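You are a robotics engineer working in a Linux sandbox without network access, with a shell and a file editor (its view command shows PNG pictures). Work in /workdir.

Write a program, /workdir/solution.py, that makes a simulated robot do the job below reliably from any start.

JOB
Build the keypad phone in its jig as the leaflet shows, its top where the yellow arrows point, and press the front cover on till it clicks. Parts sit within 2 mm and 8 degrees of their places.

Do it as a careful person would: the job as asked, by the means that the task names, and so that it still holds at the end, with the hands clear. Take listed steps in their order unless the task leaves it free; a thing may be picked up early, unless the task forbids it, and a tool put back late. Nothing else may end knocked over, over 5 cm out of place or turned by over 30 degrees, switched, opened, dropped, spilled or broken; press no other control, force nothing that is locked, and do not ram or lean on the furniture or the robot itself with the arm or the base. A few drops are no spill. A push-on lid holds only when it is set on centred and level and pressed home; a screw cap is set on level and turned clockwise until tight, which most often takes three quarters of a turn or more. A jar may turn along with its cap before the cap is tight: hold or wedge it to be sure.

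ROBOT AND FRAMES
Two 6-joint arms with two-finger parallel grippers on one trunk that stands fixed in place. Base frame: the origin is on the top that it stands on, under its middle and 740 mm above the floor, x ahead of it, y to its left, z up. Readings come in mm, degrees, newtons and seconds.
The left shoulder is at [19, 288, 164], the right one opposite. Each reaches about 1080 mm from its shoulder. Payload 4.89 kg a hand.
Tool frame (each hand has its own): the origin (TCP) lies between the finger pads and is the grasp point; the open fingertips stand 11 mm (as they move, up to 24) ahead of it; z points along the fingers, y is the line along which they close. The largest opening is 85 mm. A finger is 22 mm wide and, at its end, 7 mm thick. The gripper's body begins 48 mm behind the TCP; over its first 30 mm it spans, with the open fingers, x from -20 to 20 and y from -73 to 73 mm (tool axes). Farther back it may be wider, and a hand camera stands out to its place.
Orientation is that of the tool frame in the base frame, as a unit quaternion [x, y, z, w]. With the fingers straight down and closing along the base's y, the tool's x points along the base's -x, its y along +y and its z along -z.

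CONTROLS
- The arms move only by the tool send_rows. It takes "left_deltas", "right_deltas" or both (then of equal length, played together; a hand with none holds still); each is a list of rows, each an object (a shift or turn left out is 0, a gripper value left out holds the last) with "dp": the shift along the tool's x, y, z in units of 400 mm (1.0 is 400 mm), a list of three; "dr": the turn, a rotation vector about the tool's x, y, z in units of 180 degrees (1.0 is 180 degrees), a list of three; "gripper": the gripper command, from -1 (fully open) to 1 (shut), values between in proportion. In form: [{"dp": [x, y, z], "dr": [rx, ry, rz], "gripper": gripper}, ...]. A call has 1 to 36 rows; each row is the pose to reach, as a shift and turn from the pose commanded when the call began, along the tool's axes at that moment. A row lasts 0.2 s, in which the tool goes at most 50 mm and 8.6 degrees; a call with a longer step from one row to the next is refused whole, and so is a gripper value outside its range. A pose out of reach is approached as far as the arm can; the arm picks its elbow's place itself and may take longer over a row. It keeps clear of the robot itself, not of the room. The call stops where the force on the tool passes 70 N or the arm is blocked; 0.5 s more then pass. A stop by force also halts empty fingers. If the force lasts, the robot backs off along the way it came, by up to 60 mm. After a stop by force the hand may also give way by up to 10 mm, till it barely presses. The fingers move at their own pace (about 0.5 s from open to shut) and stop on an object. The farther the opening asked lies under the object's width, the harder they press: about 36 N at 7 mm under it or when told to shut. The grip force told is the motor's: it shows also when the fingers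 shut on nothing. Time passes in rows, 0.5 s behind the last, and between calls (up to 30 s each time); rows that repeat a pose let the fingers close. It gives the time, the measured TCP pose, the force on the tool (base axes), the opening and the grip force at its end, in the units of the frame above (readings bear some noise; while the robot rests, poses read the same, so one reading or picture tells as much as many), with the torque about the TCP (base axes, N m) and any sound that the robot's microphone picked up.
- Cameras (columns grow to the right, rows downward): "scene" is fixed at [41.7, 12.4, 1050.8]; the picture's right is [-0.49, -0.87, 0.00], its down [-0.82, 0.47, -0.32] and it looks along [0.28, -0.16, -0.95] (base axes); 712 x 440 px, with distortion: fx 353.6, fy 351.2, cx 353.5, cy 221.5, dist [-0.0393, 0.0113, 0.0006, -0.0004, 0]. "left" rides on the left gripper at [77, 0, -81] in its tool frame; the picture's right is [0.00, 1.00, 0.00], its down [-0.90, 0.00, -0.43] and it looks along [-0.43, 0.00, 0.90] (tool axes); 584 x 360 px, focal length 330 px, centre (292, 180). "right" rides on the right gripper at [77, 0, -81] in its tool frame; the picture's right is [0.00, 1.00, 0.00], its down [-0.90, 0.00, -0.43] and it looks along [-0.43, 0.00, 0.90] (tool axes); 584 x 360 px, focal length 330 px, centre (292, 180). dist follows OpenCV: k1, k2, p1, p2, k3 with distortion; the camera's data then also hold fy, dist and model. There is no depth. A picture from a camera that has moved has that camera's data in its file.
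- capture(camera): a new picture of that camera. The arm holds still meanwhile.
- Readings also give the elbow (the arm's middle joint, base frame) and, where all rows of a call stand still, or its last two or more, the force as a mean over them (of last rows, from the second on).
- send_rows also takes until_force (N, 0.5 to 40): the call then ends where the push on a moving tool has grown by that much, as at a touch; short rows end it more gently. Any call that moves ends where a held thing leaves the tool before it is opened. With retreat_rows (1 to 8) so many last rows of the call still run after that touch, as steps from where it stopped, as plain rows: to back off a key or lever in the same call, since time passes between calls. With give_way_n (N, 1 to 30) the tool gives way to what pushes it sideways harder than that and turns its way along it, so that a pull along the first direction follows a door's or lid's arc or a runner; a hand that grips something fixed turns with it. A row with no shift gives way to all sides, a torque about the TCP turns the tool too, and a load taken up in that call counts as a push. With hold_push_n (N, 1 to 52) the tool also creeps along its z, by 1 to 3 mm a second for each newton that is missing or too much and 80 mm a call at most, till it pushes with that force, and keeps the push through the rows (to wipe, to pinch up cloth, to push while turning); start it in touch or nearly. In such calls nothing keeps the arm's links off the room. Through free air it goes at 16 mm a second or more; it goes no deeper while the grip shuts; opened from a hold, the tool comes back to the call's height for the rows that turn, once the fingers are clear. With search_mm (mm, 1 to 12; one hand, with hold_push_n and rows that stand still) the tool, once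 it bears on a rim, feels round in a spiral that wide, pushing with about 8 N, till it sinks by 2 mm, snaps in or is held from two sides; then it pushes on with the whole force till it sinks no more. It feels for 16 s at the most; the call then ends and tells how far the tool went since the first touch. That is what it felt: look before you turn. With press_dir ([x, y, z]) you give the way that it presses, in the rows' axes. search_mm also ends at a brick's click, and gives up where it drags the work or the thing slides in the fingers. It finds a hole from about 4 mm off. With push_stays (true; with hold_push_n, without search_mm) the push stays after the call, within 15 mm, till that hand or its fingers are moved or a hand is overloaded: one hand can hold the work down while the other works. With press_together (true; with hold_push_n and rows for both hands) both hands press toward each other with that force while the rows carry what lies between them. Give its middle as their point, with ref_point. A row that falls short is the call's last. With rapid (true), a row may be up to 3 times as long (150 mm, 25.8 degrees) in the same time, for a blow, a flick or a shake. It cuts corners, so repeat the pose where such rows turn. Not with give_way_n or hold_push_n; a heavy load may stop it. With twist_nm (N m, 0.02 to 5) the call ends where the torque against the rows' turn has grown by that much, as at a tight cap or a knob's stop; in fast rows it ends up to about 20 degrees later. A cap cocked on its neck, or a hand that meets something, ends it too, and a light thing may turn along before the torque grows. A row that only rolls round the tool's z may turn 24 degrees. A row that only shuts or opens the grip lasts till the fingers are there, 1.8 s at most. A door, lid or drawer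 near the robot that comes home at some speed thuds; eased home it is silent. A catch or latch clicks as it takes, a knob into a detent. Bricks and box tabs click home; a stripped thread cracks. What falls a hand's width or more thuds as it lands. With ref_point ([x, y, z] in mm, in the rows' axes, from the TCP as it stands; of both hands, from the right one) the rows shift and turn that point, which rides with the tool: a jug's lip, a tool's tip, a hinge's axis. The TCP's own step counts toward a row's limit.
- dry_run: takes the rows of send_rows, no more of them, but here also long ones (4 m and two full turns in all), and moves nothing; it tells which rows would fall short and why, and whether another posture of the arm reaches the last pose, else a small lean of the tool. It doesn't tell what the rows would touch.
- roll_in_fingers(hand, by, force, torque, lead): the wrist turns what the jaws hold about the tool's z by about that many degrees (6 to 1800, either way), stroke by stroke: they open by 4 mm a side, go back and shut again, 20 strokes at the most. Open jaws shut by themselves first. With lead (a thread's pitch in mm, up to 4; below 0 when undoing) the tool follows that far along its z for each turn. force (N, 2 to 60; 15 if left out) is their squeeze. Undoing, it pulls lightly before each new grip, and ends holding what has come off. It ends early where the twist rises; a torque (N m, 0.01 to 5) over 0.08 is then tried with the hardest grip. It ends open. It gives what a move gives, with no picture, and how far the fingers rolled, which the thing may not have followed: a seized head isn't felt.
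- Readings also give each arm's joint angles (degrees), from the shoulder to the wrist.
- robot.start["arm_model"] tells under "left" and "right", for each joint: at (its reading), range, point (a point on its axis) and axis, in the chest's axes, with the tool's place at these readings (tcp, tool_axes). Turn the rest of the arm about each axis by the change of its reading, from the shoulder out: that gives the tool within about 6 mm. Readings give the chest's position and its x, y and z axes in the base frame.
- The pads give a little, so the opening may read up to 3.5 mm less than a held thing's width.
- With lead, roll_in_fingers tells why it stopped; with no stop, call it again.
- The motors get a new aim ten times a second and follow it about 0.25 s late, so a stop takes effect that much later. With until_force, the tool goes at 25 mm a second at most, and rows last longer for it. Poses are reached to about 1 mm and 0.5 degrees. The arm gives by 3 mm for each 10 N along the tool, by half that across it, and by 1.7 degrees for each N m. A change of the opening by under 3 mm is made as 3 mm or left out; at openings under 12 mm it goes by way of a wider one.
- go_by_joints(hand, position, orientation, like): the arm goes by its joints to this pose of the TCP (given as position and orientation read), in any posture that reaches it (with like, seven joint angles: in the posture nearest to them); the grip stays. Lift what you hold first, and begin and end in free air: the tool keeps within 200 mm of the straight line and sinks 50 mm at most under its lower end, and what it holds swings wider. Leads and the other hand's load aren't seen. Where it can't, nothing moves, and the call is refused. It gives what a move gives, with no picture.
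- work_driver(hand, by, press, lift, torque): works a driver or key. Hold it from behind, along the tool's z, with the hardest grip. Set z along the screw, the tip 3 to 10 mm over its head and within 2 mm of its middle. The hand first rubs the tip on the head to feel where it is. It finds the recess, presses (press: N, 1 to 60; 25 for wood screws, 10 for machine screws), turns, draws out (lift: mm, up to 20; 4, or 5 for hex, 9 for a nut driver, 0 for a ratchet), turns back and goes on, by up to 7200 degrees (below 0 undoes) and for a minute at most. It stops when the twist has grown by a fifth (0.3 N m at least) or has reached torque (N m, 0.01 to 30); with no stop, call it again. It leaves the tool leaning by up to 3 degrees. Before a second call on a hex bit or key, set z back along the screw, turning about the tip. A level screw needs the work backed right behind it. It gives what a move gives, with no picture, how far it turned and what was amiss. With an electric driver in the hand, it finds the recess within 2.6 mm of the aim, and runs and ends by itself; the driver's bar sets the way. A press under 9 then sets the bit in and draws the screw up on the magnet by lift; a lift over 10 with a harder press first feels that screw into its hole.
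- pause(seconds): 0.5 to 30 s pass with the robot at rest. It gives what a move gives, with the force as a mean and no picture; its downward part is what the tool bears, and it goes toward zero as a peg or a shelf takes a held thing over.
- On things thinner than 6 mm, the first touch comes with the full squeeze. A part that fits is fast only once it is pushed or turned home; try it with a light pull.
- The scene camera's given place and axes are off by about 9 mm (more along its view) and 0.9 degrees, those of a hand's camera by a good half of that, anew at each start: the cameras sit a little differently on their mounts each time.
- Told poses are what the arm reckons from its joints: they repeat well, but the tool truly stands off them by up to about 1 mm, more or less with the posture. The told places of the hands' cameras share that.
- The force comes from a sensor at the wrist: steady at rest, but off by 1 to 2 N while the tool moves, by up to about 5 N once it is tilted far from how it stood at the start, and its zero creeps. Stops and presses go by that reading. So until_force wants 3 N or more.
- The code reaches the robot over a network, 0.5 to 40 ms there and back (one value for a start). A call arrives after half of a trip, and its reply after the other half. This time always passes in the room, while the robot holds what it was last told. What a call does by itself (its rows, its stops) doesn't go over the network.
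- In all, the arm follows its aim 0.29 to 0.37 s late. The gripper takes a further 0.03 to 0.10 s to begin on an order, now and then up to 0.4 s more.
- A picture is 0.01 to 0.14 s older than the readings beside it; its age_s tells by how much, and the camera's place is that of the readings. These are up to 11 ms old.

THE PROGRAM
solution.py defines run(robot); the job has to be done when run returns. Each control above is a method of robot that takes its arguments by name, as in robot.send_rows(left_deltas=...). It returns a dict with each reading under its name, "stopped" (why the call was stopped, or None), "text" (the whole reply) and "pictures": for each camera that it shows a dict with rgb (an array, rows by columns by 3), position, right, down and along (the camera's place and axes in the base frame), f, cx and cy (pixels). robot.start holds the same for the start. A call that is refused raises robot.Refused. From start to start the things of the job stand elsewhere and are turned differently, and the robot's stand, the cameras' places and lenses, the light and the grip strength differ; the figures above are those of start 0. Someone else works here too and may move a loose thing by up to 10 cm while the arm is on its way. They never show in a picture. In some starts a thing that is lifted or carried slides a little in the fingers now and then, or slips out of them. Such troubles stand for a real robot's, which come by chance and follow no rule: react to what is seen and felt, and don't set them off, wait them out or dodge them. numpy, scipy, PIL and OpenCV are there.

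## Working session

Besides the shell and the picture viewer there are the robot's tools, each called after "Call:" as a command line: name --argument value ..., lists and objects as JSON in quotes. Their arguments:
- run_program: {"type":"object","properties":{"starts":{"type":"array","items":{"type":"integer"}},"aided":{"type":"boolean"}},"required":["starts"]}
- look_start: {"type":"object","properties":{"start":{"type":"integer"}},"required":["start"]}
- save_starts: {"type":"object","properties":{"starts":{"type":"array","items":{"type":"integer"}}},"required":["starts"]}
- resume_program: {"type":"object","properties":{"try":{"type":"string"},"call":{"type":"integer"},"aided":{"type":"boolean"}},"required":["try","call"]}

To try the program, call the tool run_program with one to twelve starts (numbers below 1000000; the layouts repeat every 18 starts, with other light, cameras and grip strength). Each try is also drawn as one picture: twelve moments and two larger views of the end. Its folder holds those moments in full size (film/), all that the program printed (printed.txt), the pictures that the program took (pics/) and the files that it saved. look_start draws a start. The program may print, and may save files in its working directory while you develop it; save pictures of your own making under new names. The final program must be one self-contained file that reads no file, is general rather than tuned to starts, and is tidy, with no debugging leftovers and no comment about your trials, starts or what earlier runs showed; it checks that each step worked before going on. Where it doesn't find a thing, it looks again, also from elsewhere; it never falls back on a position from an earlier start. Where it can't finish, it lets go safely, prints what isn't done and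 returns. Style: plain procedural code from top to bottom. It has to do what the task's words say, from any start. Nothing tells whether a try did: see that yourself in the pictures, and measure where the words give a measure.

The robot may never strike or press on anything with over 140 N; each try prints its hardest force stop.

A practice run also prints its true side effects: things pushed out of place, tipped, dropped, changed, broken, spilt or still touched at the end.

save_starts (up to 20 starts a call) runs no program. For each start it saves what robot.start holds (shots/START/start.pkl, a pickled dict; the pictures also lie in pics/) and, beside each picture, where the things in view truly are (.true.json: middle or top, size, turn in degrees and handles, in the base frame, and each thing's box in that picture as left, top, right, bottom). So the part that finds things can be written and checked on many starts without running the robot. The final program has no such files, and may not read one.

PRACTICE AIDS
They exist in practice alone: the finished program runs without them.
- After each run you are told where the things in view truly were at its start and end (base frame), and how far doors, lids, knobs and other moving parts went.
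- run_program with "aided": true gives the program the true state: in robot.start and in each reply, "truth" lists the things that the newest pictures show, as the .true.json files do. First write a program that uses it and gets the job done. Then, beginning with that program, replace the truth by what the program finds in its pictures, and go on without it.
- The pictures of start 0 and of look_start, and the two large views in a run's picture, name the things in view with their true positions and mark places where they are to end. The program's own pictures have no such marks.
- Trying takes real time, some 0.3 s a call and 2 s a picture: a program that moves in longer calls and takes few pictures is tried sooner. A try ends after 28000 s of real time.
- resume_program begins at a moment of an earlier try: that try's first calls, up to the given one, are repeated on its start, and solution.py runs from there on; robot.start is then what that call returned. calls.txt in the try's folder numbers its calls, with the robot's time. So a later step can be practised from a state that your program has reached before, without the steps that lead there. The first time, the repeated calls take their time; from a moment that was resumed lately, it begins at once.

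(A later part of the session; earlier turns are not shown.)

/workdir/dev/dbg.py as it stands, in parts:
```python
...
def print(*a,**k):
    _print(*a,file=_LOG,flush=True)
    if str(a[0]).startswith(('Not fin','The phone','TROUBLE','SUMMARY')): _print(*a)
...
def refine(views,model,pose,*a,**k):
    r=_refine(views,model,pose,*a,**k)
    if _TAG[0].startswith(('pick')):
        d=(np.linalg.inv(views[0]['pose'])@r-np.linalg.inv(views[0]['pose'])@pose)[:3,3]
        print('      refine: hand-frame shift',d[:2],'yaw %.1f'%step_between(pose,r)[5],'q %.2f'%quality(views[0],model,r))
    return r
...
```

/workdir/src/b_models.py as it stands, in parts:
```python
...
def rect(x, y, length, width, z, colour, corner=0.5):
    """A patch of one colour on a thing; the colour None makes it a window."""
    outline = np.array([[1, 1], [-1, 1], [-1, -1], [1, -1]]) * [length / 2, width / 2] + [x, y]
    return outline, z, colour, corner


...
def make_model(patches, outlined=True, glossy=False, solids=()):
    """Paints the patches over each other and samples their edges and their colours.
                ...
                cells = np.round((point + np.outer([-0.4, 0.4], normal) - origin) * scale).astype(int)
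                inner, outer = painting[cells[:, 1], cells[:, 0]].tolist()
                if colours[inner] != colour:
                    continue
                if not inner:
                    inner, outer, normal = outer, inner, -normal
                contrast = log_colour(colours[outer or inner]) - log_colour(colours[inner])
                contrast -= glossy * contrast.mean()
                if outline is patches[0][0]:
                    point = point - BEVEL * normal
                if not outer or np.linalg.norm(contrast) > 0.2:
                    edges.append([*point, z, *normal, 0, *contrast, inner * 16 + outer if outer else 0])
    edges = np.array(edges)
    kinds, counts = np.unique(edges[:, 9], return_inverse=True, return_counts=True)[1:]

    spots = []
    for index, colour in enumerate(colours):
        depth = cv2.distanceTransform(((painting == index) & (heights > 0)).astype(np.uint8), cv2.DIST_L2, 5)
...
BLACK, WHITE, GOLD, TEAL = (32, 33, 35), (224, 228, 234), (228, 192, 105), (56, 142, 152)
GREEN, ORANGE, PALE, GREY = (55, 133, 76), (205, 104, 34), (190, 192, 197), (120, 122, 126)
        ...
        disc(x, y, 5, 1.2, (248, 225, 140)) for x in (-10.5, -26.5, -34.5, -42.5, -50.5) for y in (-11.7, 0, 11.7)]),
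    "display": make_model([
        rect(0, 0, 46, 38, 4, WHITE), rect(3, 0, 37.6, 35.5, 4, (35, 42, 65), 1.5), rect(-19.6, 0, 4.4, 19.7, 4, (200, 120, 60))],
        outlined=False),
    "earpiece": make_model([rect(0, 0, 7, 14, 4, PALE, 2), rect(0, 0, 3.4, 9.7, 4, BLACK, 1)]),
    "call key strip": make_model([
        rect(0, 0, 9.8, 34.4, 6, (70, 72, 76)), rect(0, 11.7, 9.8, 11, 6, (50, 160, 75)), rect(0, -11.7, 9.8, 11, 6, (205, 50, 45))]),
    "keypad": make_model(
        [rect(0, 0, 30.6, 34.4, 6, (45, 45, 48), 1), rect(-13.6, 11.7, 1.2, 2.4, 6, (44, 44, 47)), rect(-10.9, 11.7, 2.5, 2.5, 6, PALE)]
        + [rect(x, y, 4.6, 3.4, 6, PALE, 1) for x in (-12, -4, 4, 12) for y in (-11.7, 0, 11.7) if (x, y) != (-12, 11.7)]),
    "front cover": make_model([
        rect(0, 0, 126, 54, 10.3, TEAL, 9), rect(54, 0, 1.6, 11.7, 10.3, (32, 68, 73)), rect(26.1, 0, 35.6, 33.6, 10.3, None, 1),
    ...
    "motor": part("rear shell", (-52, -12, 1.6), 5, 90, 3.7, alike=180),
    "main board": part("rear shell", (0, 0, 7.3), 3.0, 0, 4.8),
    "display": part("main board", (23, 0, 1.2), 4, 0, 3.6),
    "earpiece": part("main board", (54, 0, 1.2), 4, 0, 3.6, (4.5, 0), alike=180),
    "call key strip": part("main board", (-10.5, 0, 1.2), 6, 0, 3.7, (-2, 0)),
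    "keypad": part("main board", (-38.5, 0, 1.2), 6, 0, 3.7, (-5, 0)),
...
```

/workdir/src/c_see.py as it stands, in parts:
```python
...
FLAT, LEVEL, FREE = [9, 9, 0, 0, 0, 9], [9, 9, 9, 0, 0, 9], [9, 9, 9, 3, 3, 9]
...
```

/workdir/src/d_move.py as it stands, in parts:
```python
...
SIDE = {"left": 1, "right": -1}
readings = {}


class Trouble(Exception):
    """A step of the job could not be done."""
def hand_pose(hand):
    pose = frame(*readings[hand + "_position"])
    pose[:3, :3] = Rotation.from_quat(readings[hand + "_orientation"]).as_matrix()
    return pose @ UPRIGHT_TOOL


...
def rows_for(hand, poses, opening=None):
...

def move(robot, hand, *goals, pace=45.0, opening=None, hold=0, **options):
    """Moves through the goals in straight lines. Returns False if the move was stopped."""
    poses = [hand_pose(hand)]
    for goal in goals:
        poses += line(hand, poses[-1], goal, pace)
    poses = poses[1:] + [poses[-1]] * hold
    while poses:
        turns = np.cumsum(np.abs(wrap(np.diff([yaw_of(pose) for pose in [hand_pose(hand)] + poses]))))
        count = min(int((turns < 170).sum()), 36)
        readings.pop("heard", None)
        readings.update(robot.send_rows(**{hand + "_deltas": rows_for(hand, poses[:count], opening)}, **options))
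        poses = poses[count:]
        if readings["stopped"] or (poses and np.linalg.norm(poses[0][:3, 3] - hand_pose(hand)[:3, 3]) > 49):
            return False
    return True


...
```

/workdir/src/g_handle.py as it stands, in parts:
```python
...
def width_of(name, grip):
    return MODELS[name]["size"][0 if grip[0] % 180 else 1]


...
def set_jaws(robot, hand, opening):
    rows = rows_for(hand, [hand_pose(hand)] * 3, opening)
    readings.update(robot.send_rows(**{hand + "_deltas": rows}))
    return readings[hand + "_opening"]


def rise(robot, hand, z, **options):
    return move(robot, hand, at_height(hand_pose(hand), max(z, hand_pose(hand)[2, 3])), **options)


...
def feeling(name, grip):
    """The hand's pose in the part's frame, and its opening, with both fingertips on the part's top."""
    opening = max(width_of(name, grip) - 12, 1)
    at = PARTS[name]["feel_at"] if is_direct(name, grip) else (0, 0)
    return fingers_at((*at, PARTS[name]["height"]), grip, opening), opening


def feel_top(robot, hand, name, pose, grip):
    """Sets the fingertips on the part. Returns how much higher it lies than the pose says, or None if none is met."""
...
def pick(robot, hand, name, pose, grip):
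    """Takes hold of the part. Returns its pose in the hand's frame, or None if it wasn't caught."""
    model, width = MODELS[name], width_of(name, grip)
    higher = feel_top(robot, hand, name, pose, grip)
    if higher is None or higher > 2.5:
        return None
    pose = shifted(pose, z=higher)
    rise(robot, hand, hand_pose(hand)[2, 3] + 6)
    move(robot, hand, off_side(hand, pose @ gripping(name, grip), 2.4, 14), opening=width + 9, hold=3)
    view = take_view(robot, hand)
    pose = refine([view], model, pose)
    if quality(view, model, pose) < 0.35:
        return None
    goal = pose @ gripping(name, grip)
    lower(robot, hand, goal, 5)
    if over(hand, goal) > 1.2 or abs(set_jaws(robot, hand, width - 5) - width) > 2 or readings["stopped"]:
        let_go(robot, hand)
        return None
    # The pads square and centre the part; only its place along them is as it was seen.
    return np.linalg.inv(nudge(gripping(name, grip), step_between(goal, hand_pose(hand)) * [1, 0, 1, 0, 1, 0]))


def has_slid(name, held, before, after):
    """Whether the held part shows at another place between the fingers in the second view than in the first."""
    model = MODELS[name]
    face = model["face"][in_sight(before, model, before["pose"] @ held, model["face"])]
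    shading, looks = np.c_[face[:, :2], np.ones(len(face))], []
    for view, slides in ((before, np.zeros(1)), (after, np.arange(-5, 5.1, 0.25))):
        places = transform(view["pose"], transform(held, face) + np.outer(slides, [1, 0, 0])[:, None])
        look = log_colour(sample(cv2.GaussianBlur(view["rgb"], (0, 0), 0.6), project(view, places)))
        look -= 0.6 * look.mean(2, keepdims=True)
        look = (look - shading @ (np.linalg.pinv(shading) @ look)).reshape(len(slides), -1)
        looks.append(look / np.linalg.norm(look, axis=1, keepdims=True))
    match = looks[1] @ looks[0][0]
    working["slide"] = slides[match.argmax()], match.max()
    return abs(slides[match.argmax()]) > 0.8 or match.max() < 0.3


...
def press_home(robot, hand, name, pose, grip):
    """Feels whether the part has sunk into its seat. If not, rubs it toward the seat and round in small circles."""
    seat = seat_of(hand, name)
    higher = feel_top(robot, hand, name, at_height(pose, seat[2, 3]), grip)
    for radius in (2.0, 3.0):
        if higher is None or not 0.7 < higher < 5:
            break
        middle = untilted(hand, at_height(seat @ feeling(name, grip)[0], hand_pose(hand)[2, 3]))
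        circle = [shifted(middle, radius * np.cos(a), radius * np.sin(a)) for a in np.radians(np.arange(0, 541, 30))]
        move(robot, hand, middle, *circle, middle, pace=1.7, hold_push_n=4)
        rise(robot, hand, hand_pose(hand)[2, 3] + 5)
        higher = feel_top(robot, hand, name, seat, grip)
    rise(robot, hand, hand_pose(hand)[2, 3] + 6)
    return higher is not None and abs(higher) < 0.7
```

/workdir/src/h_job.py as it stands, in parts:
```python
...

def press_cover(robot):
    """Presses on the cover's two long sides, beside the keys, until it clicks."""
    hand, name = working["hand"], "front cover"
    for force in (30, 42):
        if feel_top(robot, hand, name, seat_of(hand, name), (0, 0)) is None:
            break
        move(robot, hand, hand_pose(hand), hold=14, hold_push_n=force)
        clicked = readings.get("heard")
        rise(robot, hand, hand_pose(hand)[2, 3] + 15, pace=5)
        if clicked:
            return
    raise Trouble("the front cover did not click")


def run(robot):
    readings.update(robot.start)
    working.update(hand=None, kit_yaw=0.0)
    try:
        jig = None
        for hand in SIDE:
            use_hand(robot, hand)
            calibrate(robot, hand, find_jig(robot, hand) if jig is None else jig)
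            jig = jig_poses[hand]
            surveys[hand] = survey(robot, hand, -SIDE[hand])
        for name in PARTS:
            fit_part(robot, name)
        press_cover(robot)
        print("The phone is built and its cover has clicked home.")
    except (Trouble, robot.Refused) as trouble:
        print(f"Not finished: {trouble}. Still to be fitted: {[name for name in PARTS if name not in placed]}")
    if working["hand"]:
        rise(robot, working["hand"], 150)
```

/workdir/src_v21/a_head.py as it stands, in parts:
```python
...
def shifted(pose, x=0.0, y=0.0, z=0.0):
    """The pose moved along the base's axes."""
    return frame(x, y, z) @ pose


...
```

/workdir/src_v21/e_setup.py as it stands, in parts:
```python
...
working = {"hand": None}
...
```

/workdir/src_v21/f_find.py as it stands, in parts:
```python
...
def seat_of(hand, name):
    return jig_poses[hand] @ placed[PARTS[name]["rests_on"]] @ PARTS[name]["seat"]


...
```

View /workdir/pics/g1.png

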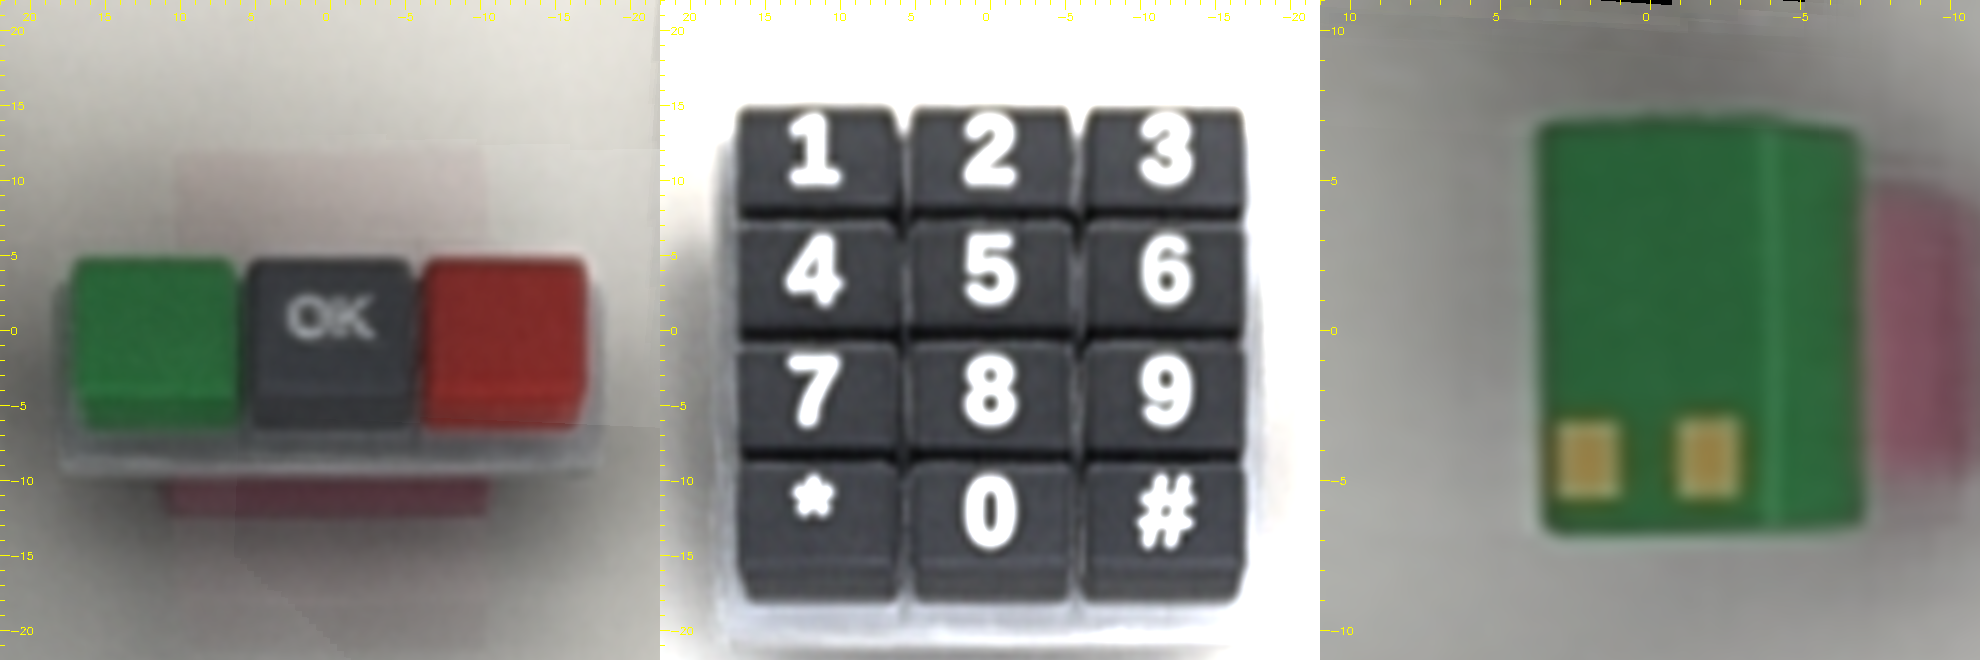

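```bash
cd /workdir && python3 - <<'E1'
import re
def sub(f,a,b,n=1):
    s=open(f).read(); assert s.count(a)==n,(f,a,s.count(a)); open(f,'w').write(s.replace(a,b))
B='src/b_models.py'; G='src/g_handle.py'; H='src/h_job.py'; D='src/d_move.py'
s=open(B).read()
a=s.index('    "display": make_model(['); b=s.index('    "front cover": make_model')
s=s[:a]+'''    "display": make_model([
        rect(0, 0, 46, 38, 3.6, WHITE), rect(3, 0, 37.6, 35.5, 3.6, (35, 42, 65), 1.5),
        rect(-19.6, 0, 4.4, 19.7, 3.6, (200, 120, 60))], outlined=False),
    "earpiece": make_model([rect(0, 0, 7, 14, 3.6, PALE, 2), rect(0, 0, 3.4, 9.7, 3.6, BLACK, 1)]),
    "call key strip": make_model([
        rect(0, 0, 9, 34.4, 6.3, (70, 72, 76)), rect(0, 11.7, 9, 11, 6.3, (50, 160, 75)), rect(0, -11.7, 9, 11, 6.3, (205, 50, 45))]),
    "keypad": make_model(
        [rect(0, 0, 30.6, 34.4, 6.3, (45, 45, 48), 1), rect(-10.9, 11.7, 2.5, 2.5, 6.3, PALE)]
        + [rect(x, y, 4.6, 3.4, 6.3, PALE, 1) for x in (-12, -4, 4, 12) for y in (-11.7, 0, 11.7) if (x, y) != (-12, 11.7)]),
'''+s[b:]
open(B,'w').write(s)
sub(B,'''                if outline is patches[0][0]:
''','''                if not outer and not colour is None:
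''')
sub(B,"if not outer and not colour is None:","if colour and not outer:")
sub(B,'(0, 0, 7.3), 3.0, 0, 4.8)','(0, 0, 7.3), 2.8, 0, 4.6)')
sub(B,'(23, 0, 1.2), 4, 0, 3.6)','(23, 0, 1.2), 3.6, 0, 3.4)')
sub(B,'(54, 0, 1.2), 4, 0, 3.6,','(54, 0, 1.2), 3.6, 0, 3.4,')
sub(B,'1.2), 6, 0, 3.7,','1.2), 6.3, 0, 3.5,',2)
sub(G,'    opening = max(width_of(name, grip) - 12, 1)\n','    opening = width_of(name, grip) - 12 if width_of(name, grip) > 20 else 0\n')
sub(G,'not 0.7 < higher < 5','not 0.6 < higher < 5')
sub(G,'abs(higher) < 0.7','-1.3 < higher < 0.7')
sub(G,'match.max() < 0.3','match.max() < 0.5')
sub(G,'    pose = refine([view], model, pose)\n','    pose = refine([view], model, pose, FLAT, (6, 4, 2.5, 1.5))\n')
sub(D,'''        readings.pop("heard", None)
        readings.update(robot.send_rows(**{hand + "_deltas": rows_for(hand, poses[:count], opening)}, **options))
''','''        send(robot, hand, poses[:count], opening, **options)
''')
sub(D,'''def move(robot''','''def send(robot, hand, poses, opening, **options):
    reply = robot.send_rows(**{hand + "_deltas": rows_for(hand, poses, opening)}, **options)
    sounds.append(str(reply.get("heard")))
    readings.update(reply)


def move(robot''')
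sub(D,'readings = {}\n','readings, sounds = {}, []\n')
sub(G,'''    rows = rows_for(hand, [hand_pose(hand)] * 3, opening)
    readings.update(robot.send_rows(**{hand + "_deltas": rows}))
''','''    send(robot, hand, [hand_pose(hand)] * 3, opening)
''')
s=open(H).read()
a=s.index('def press_cover'); b=s.index('def run(')
s=s[:a]+'''def has_clicked():
    heard = " ".join(sounds)
    return max(heard.rfind("snap"), heard.rfind("click")) > heard.rfind("pop")


def press_cover(robot):
    """Presses on the cover's two long sides, beside the keys, ever harder till it clicks and stays down."""
    hand, name = working["hand"], "front cover"
    sounds.clear()
    for force in (14, 20, 27, 35, 45, None):
        higher = feel_top(robot, hand, name, seat_of(hand, name), (0, 0))
        home = has_clicked() and higher is not None and higher < 0.8
        if force and higher is not None and not home:
            move(robot, hand, hand_pose(hand), hold=12, hold_push_n=force)
        rise(robot, hand, hand_pose(hand)[2, 3] + force_travel(force), pace=1)
        if home and has_clicked():
            return
    raise Trouble("the front cover did not click home")


'''.replace('force_travel(force)','8')+s[b:]
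open(H,'w').write(s)
E1
cat > dev/off.py <<'E1'

_lower=lower; _rng=np.random.default_rng(int(abs(readings.get('x',0))))
_OFF=[None]
def lower(robot,hand,goal,clear):
    if _OFF[0]:
        name=_OFF[0]; _OFF[0]=None
        rng=np.random.default_rng(int(abs(goal[0,3])*1000)); a=rng.uniform(0,6.283); r=rng.uniform(1.3,2.3)
        goal=shifted(goal,r*np.cos(a),r*np.sin(a)); print(f'      offset {name} {r*np.cos(a):.1f} {r*np.sin(a):.1f}')
    return _lower(robot,hand,goal,clear)
_hs=has_slid; _DONE=set()
def has_slid(name,*a):
    r=_hs(name,*a)
    if not r and name not in _DONE: _OFF[0]=name; _DONE.add(name)
    return r
E1
cd dev; python3 t16.py call_key_strip keypad display earpiece; cd ..; dev/mk.sh dev/dbg.py dev/off.py
```

```text
call key strip    n13 yaw -0.2 sd 0.5 | O +0.18   -   +0.02 -0.01 | i   -     -     -   +0.03 | i   -     -   +0.05   -  
keypad            n13 yaw -0.3 sd 0.4 | O -0.10   -   -0.25 -0.14 | i +0.05 +0.03 -0.15 -0.15
display           n38 yaw +0.1 sd 0.3 | i +0.05 -0.07 +0.08 +0.10 | i -0.05 +0.04 +0.05 +0.06
earpiece          n18 yaw +0.1 sd 1.0 | O +0.21   -   +0.24 +0.20 | i +0.01 +0.01 -0.00 -0.00
1059 solution.py
```

```bash
cd /workdir && cat dev/mk.sh && wc -l src/*.py && cat dev/off.py && cat dev/dbg.py
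```

```text
#!/bin/bash
# mk.sh [footer.py]: build solution.py from src (+ practice footer)
cd /workdir; cat src/[a-y]_*.py $@ > solution.py; python3 -c "import ast;ast.parse(open('solution.py').read())" && wc -l solution.py
   52 src/a_head.py
  148 src/b_models.py
  217 src/c_see.py
   94 src/d_move.py
   95 src/e_setup.py
   92 src/f_find.py
  167 src/g_handle.py
  107 src/h_job.py
  972 total

_lower=lower; _rng=np.random.default_rng(int(abs(readings.get('x',0))))
_OFF=[None]
def lower(robot,hand,goal,clear):
    if _OFF[0]:
        name=_OFF[0]; _OFF[0]=None
        rng=np.random.default_rng(int(abs(goal[0,3])*1000)); a=rng.uniform(0,6.283); r=rng.uniform(1.3,2.3)
        goal=shifted(goal,r*np.cos(a),r*np.sin(a)); print(f'      offset {name} {r*np.cos(a):.1f} {r*np.sin(a):.1f}')
    return _lower(robot,hand,goal,clear)
_hs=has_slid; _DONE=set()
def has_slid(name,*a):
    r=_hs(name,*a)
    if not r and name not in _DONE: _OFF[0]=name; _DONE.add(name)
    return r


# ======== practice footer
import pickle
np.set_printoptions(precision=2,suppress=True,linewidth=200)
_LOG=open('log.txt','w'); _print=print
def print(*a,**k):
    _print(*a,file=_LOG,flush=True)
    if str(a[0]).startswith(('Not fin','The phone','TROUBLE','SUMMARY')): _print(*a)
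_N=[0]; _TAG=['']; _CALLS=[0]; _TRUTH={}; _SEEN={}
TN={'rear shell':'rear shell','battery':'flat battery','loudspeaker':'round loudspeaker','camera':'square camera','torch':'torch lamp','headphone socket':'headphone socket','charging socket':'charging socket','motor':'vibration motor','main board':'main board','display':'display','earpiece':'earpiece','call key strip':'call key strip','keypad':'number keypad','front cover':'front cover'}
def _ps(T):
    if isinstance(T,np.ndarray) and T.shape==(4,4): return '<%.2f %.2f %.2f | %.1f t%.1f>'%(*T[:3,3],yaw_of(T),tilt_of(T))
    if isinstance(T,(tuple,list)): return '('+', '.join(_ps(t) for t in T)+')'
    if isinstance(T,float): return '%.2f'%T
    return str(T)
def _tr(name):
    t=_TRUTH.get(TN.get(name))
    return '' if not t else f" TRUE {t['centre']} {wrap(t['yaw']+90):.0f} t{t['tilt']} z{t['foot_top_z']}"
class _Proxy:
    def __init__(s,r): s.r=r; s.start=r.start; s.Refused=r.Refused
    def __getattr__(s,k):
        def f(**kw):
            _CALLS[0]+=1
            r=getattr(s.r,k)(**kw)
            if k=='capture':
                hand=kw['camera']; _TRUTH.clear(); _TRUTH.update({t['name']:t for t in r.get('truth') or []}); _SEEN.update(_TRUTH)
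                pickle.dump({'pic':r['pictures'][hand],'hand':hand,'r':{k:v for k,v in readings.items() if k not in('pictures','arm_model','text','truth')},'truth':r.get('truth'),'mount':mounts.get(hand)},open(f'v{_N[0]:03d}_{_TAG[0]}.pkl','wb')); _N[0]+=1
            elif k!='dry_run':
                _TRUTH.update({t['name']:t for t in r.get('truth') or []}); _SEEN.update(_TRUTH)
                extra={a:b for a,b in r.items() if a not in('text','pictures','truth','time') and b and not a.startswith(('stopped in','stops so')) and not a.startswith(('left_','right_','chest')) and 'allow a turn' not in a}
                if 'changed by as much' in str(extra.get('stopped')): extra.pop('stopped')
                if extra: print(f'      ! call {_CALLS[0]}',{a:str(b)[:75] for a,b in extra.items()},_ps([np.array(r[h+'_position']) for h in SIDE if h+'_deltas' in kw]),[r[h+'_force'] for h in SIDE if h+'_deltas' in kw])
            return r
        return f
def _wrap(fn,show):
    f=globals()[fn]
    def g(*a,**k):
        old=_TAG[0]; name=next((x for x in a if isinstance(x,str) and x in PARTS),None)
        if fn not in('lower','carry'): _TAG[0]=fn+('-'+name.replace(' ','_') if name else '')
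        n0=_N[0]; r=f(*a,**k); _TAG[0]=old
        print(f'[{_CALLS[0]} v{n0}] {fn}',show(a,r),_tr(name) if name and _N[0]>n0 else '')
        return r
    globals()[fn]=g
_wrap('calibrate',lambda a,r:(a[1],_ps(jig_poses[a[1]]),mounts[a[1]][:3,3]-TOLD_MOUNT[:3,3]))
_wrap('survey',lambda a,r:(a[1],len(r)))
_wrap('examine',lambda a,r:f'{a[2]} guess {_ps(a[3])} -> {_ps(r)}')
_wrap('choose_grip',lambda a,r:_ps(r))
_wrap('pick',lambda a,r:f"{_ps(r)} opening {readings[a[1]+'_opening']} f {readings[a[1]+'_grasp_force']}")
_wrap('lower',lambda a,r:f"err {hand_pose(a[1])[:3,3]-a[2][:3,3]} yaw {wrap(yaw_of(hand_pose(a[1]))-yaw_of(a[2])):.2f} F {readings[a[1]+'_force']}")
_wrap('has_slid',lambda a,r:f"{r} {_ps(working['slide'])} opening {readings[a[2]['hand']+'_opening']} at {_ps(a[3]['pose']@a[1])}"+_tr(a[0]))
_wrap('feel_top',lambda a,r:f"{a[2]} {_ps(r)} F {readings[a[1]+'_force']}"+_tr(a[2]))
_wrap('press_home',lambda a,r:f"{a[2]} {r}")
_wrap('look_at_support',lambda a,r:_ps(placed[PARTS[a[2]]['rests_on']]))
_wrap('note_placed',lambda a,r:f"{a[1]} err {step_between(seat_of(a[0],a[1]),turned_like(a[1],a[2],0))}")
_refine=refine
def refine(views,model,pose,*a,**k):
    r=_refine(views,model,pose,*a,**k)
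    if _TAG[0].startswith(('pick')):
        d=(np.linalg.inv(views[0]['pose'])@r-np.linalg.inv(views[0]['pose'])@pose)[:3,3]
        print('      refine: hand-frame shift',d[:2],'yaw %.1f'%step_between(pose,r)[5],'q %.2f'%quality(views[0],model,r))
    return r
_wrap('fit_part',lambda a,r:f'=========== {a[1]} done')
_wrap('press_cover',lambda a,r:'')
_fit=fit_part
def fit_part(robot,name):
    if not _SAVED: pickle.dump(surveys,open('surveys.pkl','wb')); _SAVED.append(1)
    pickle.dump((mounts,jig_poses,placed,working,_CALLS[0],name,{k:m['solids'] for k,m in MODELS.items()}),open('state_'+name.replace(' ','_')+'.pkl','wb'))
    print(f'[{_CALLS[0]}] ----------- {name}')
    _fit(robot,name)
_SAVED=[]
_run=run
def run(robot): _run(_Proxy(robot))
```

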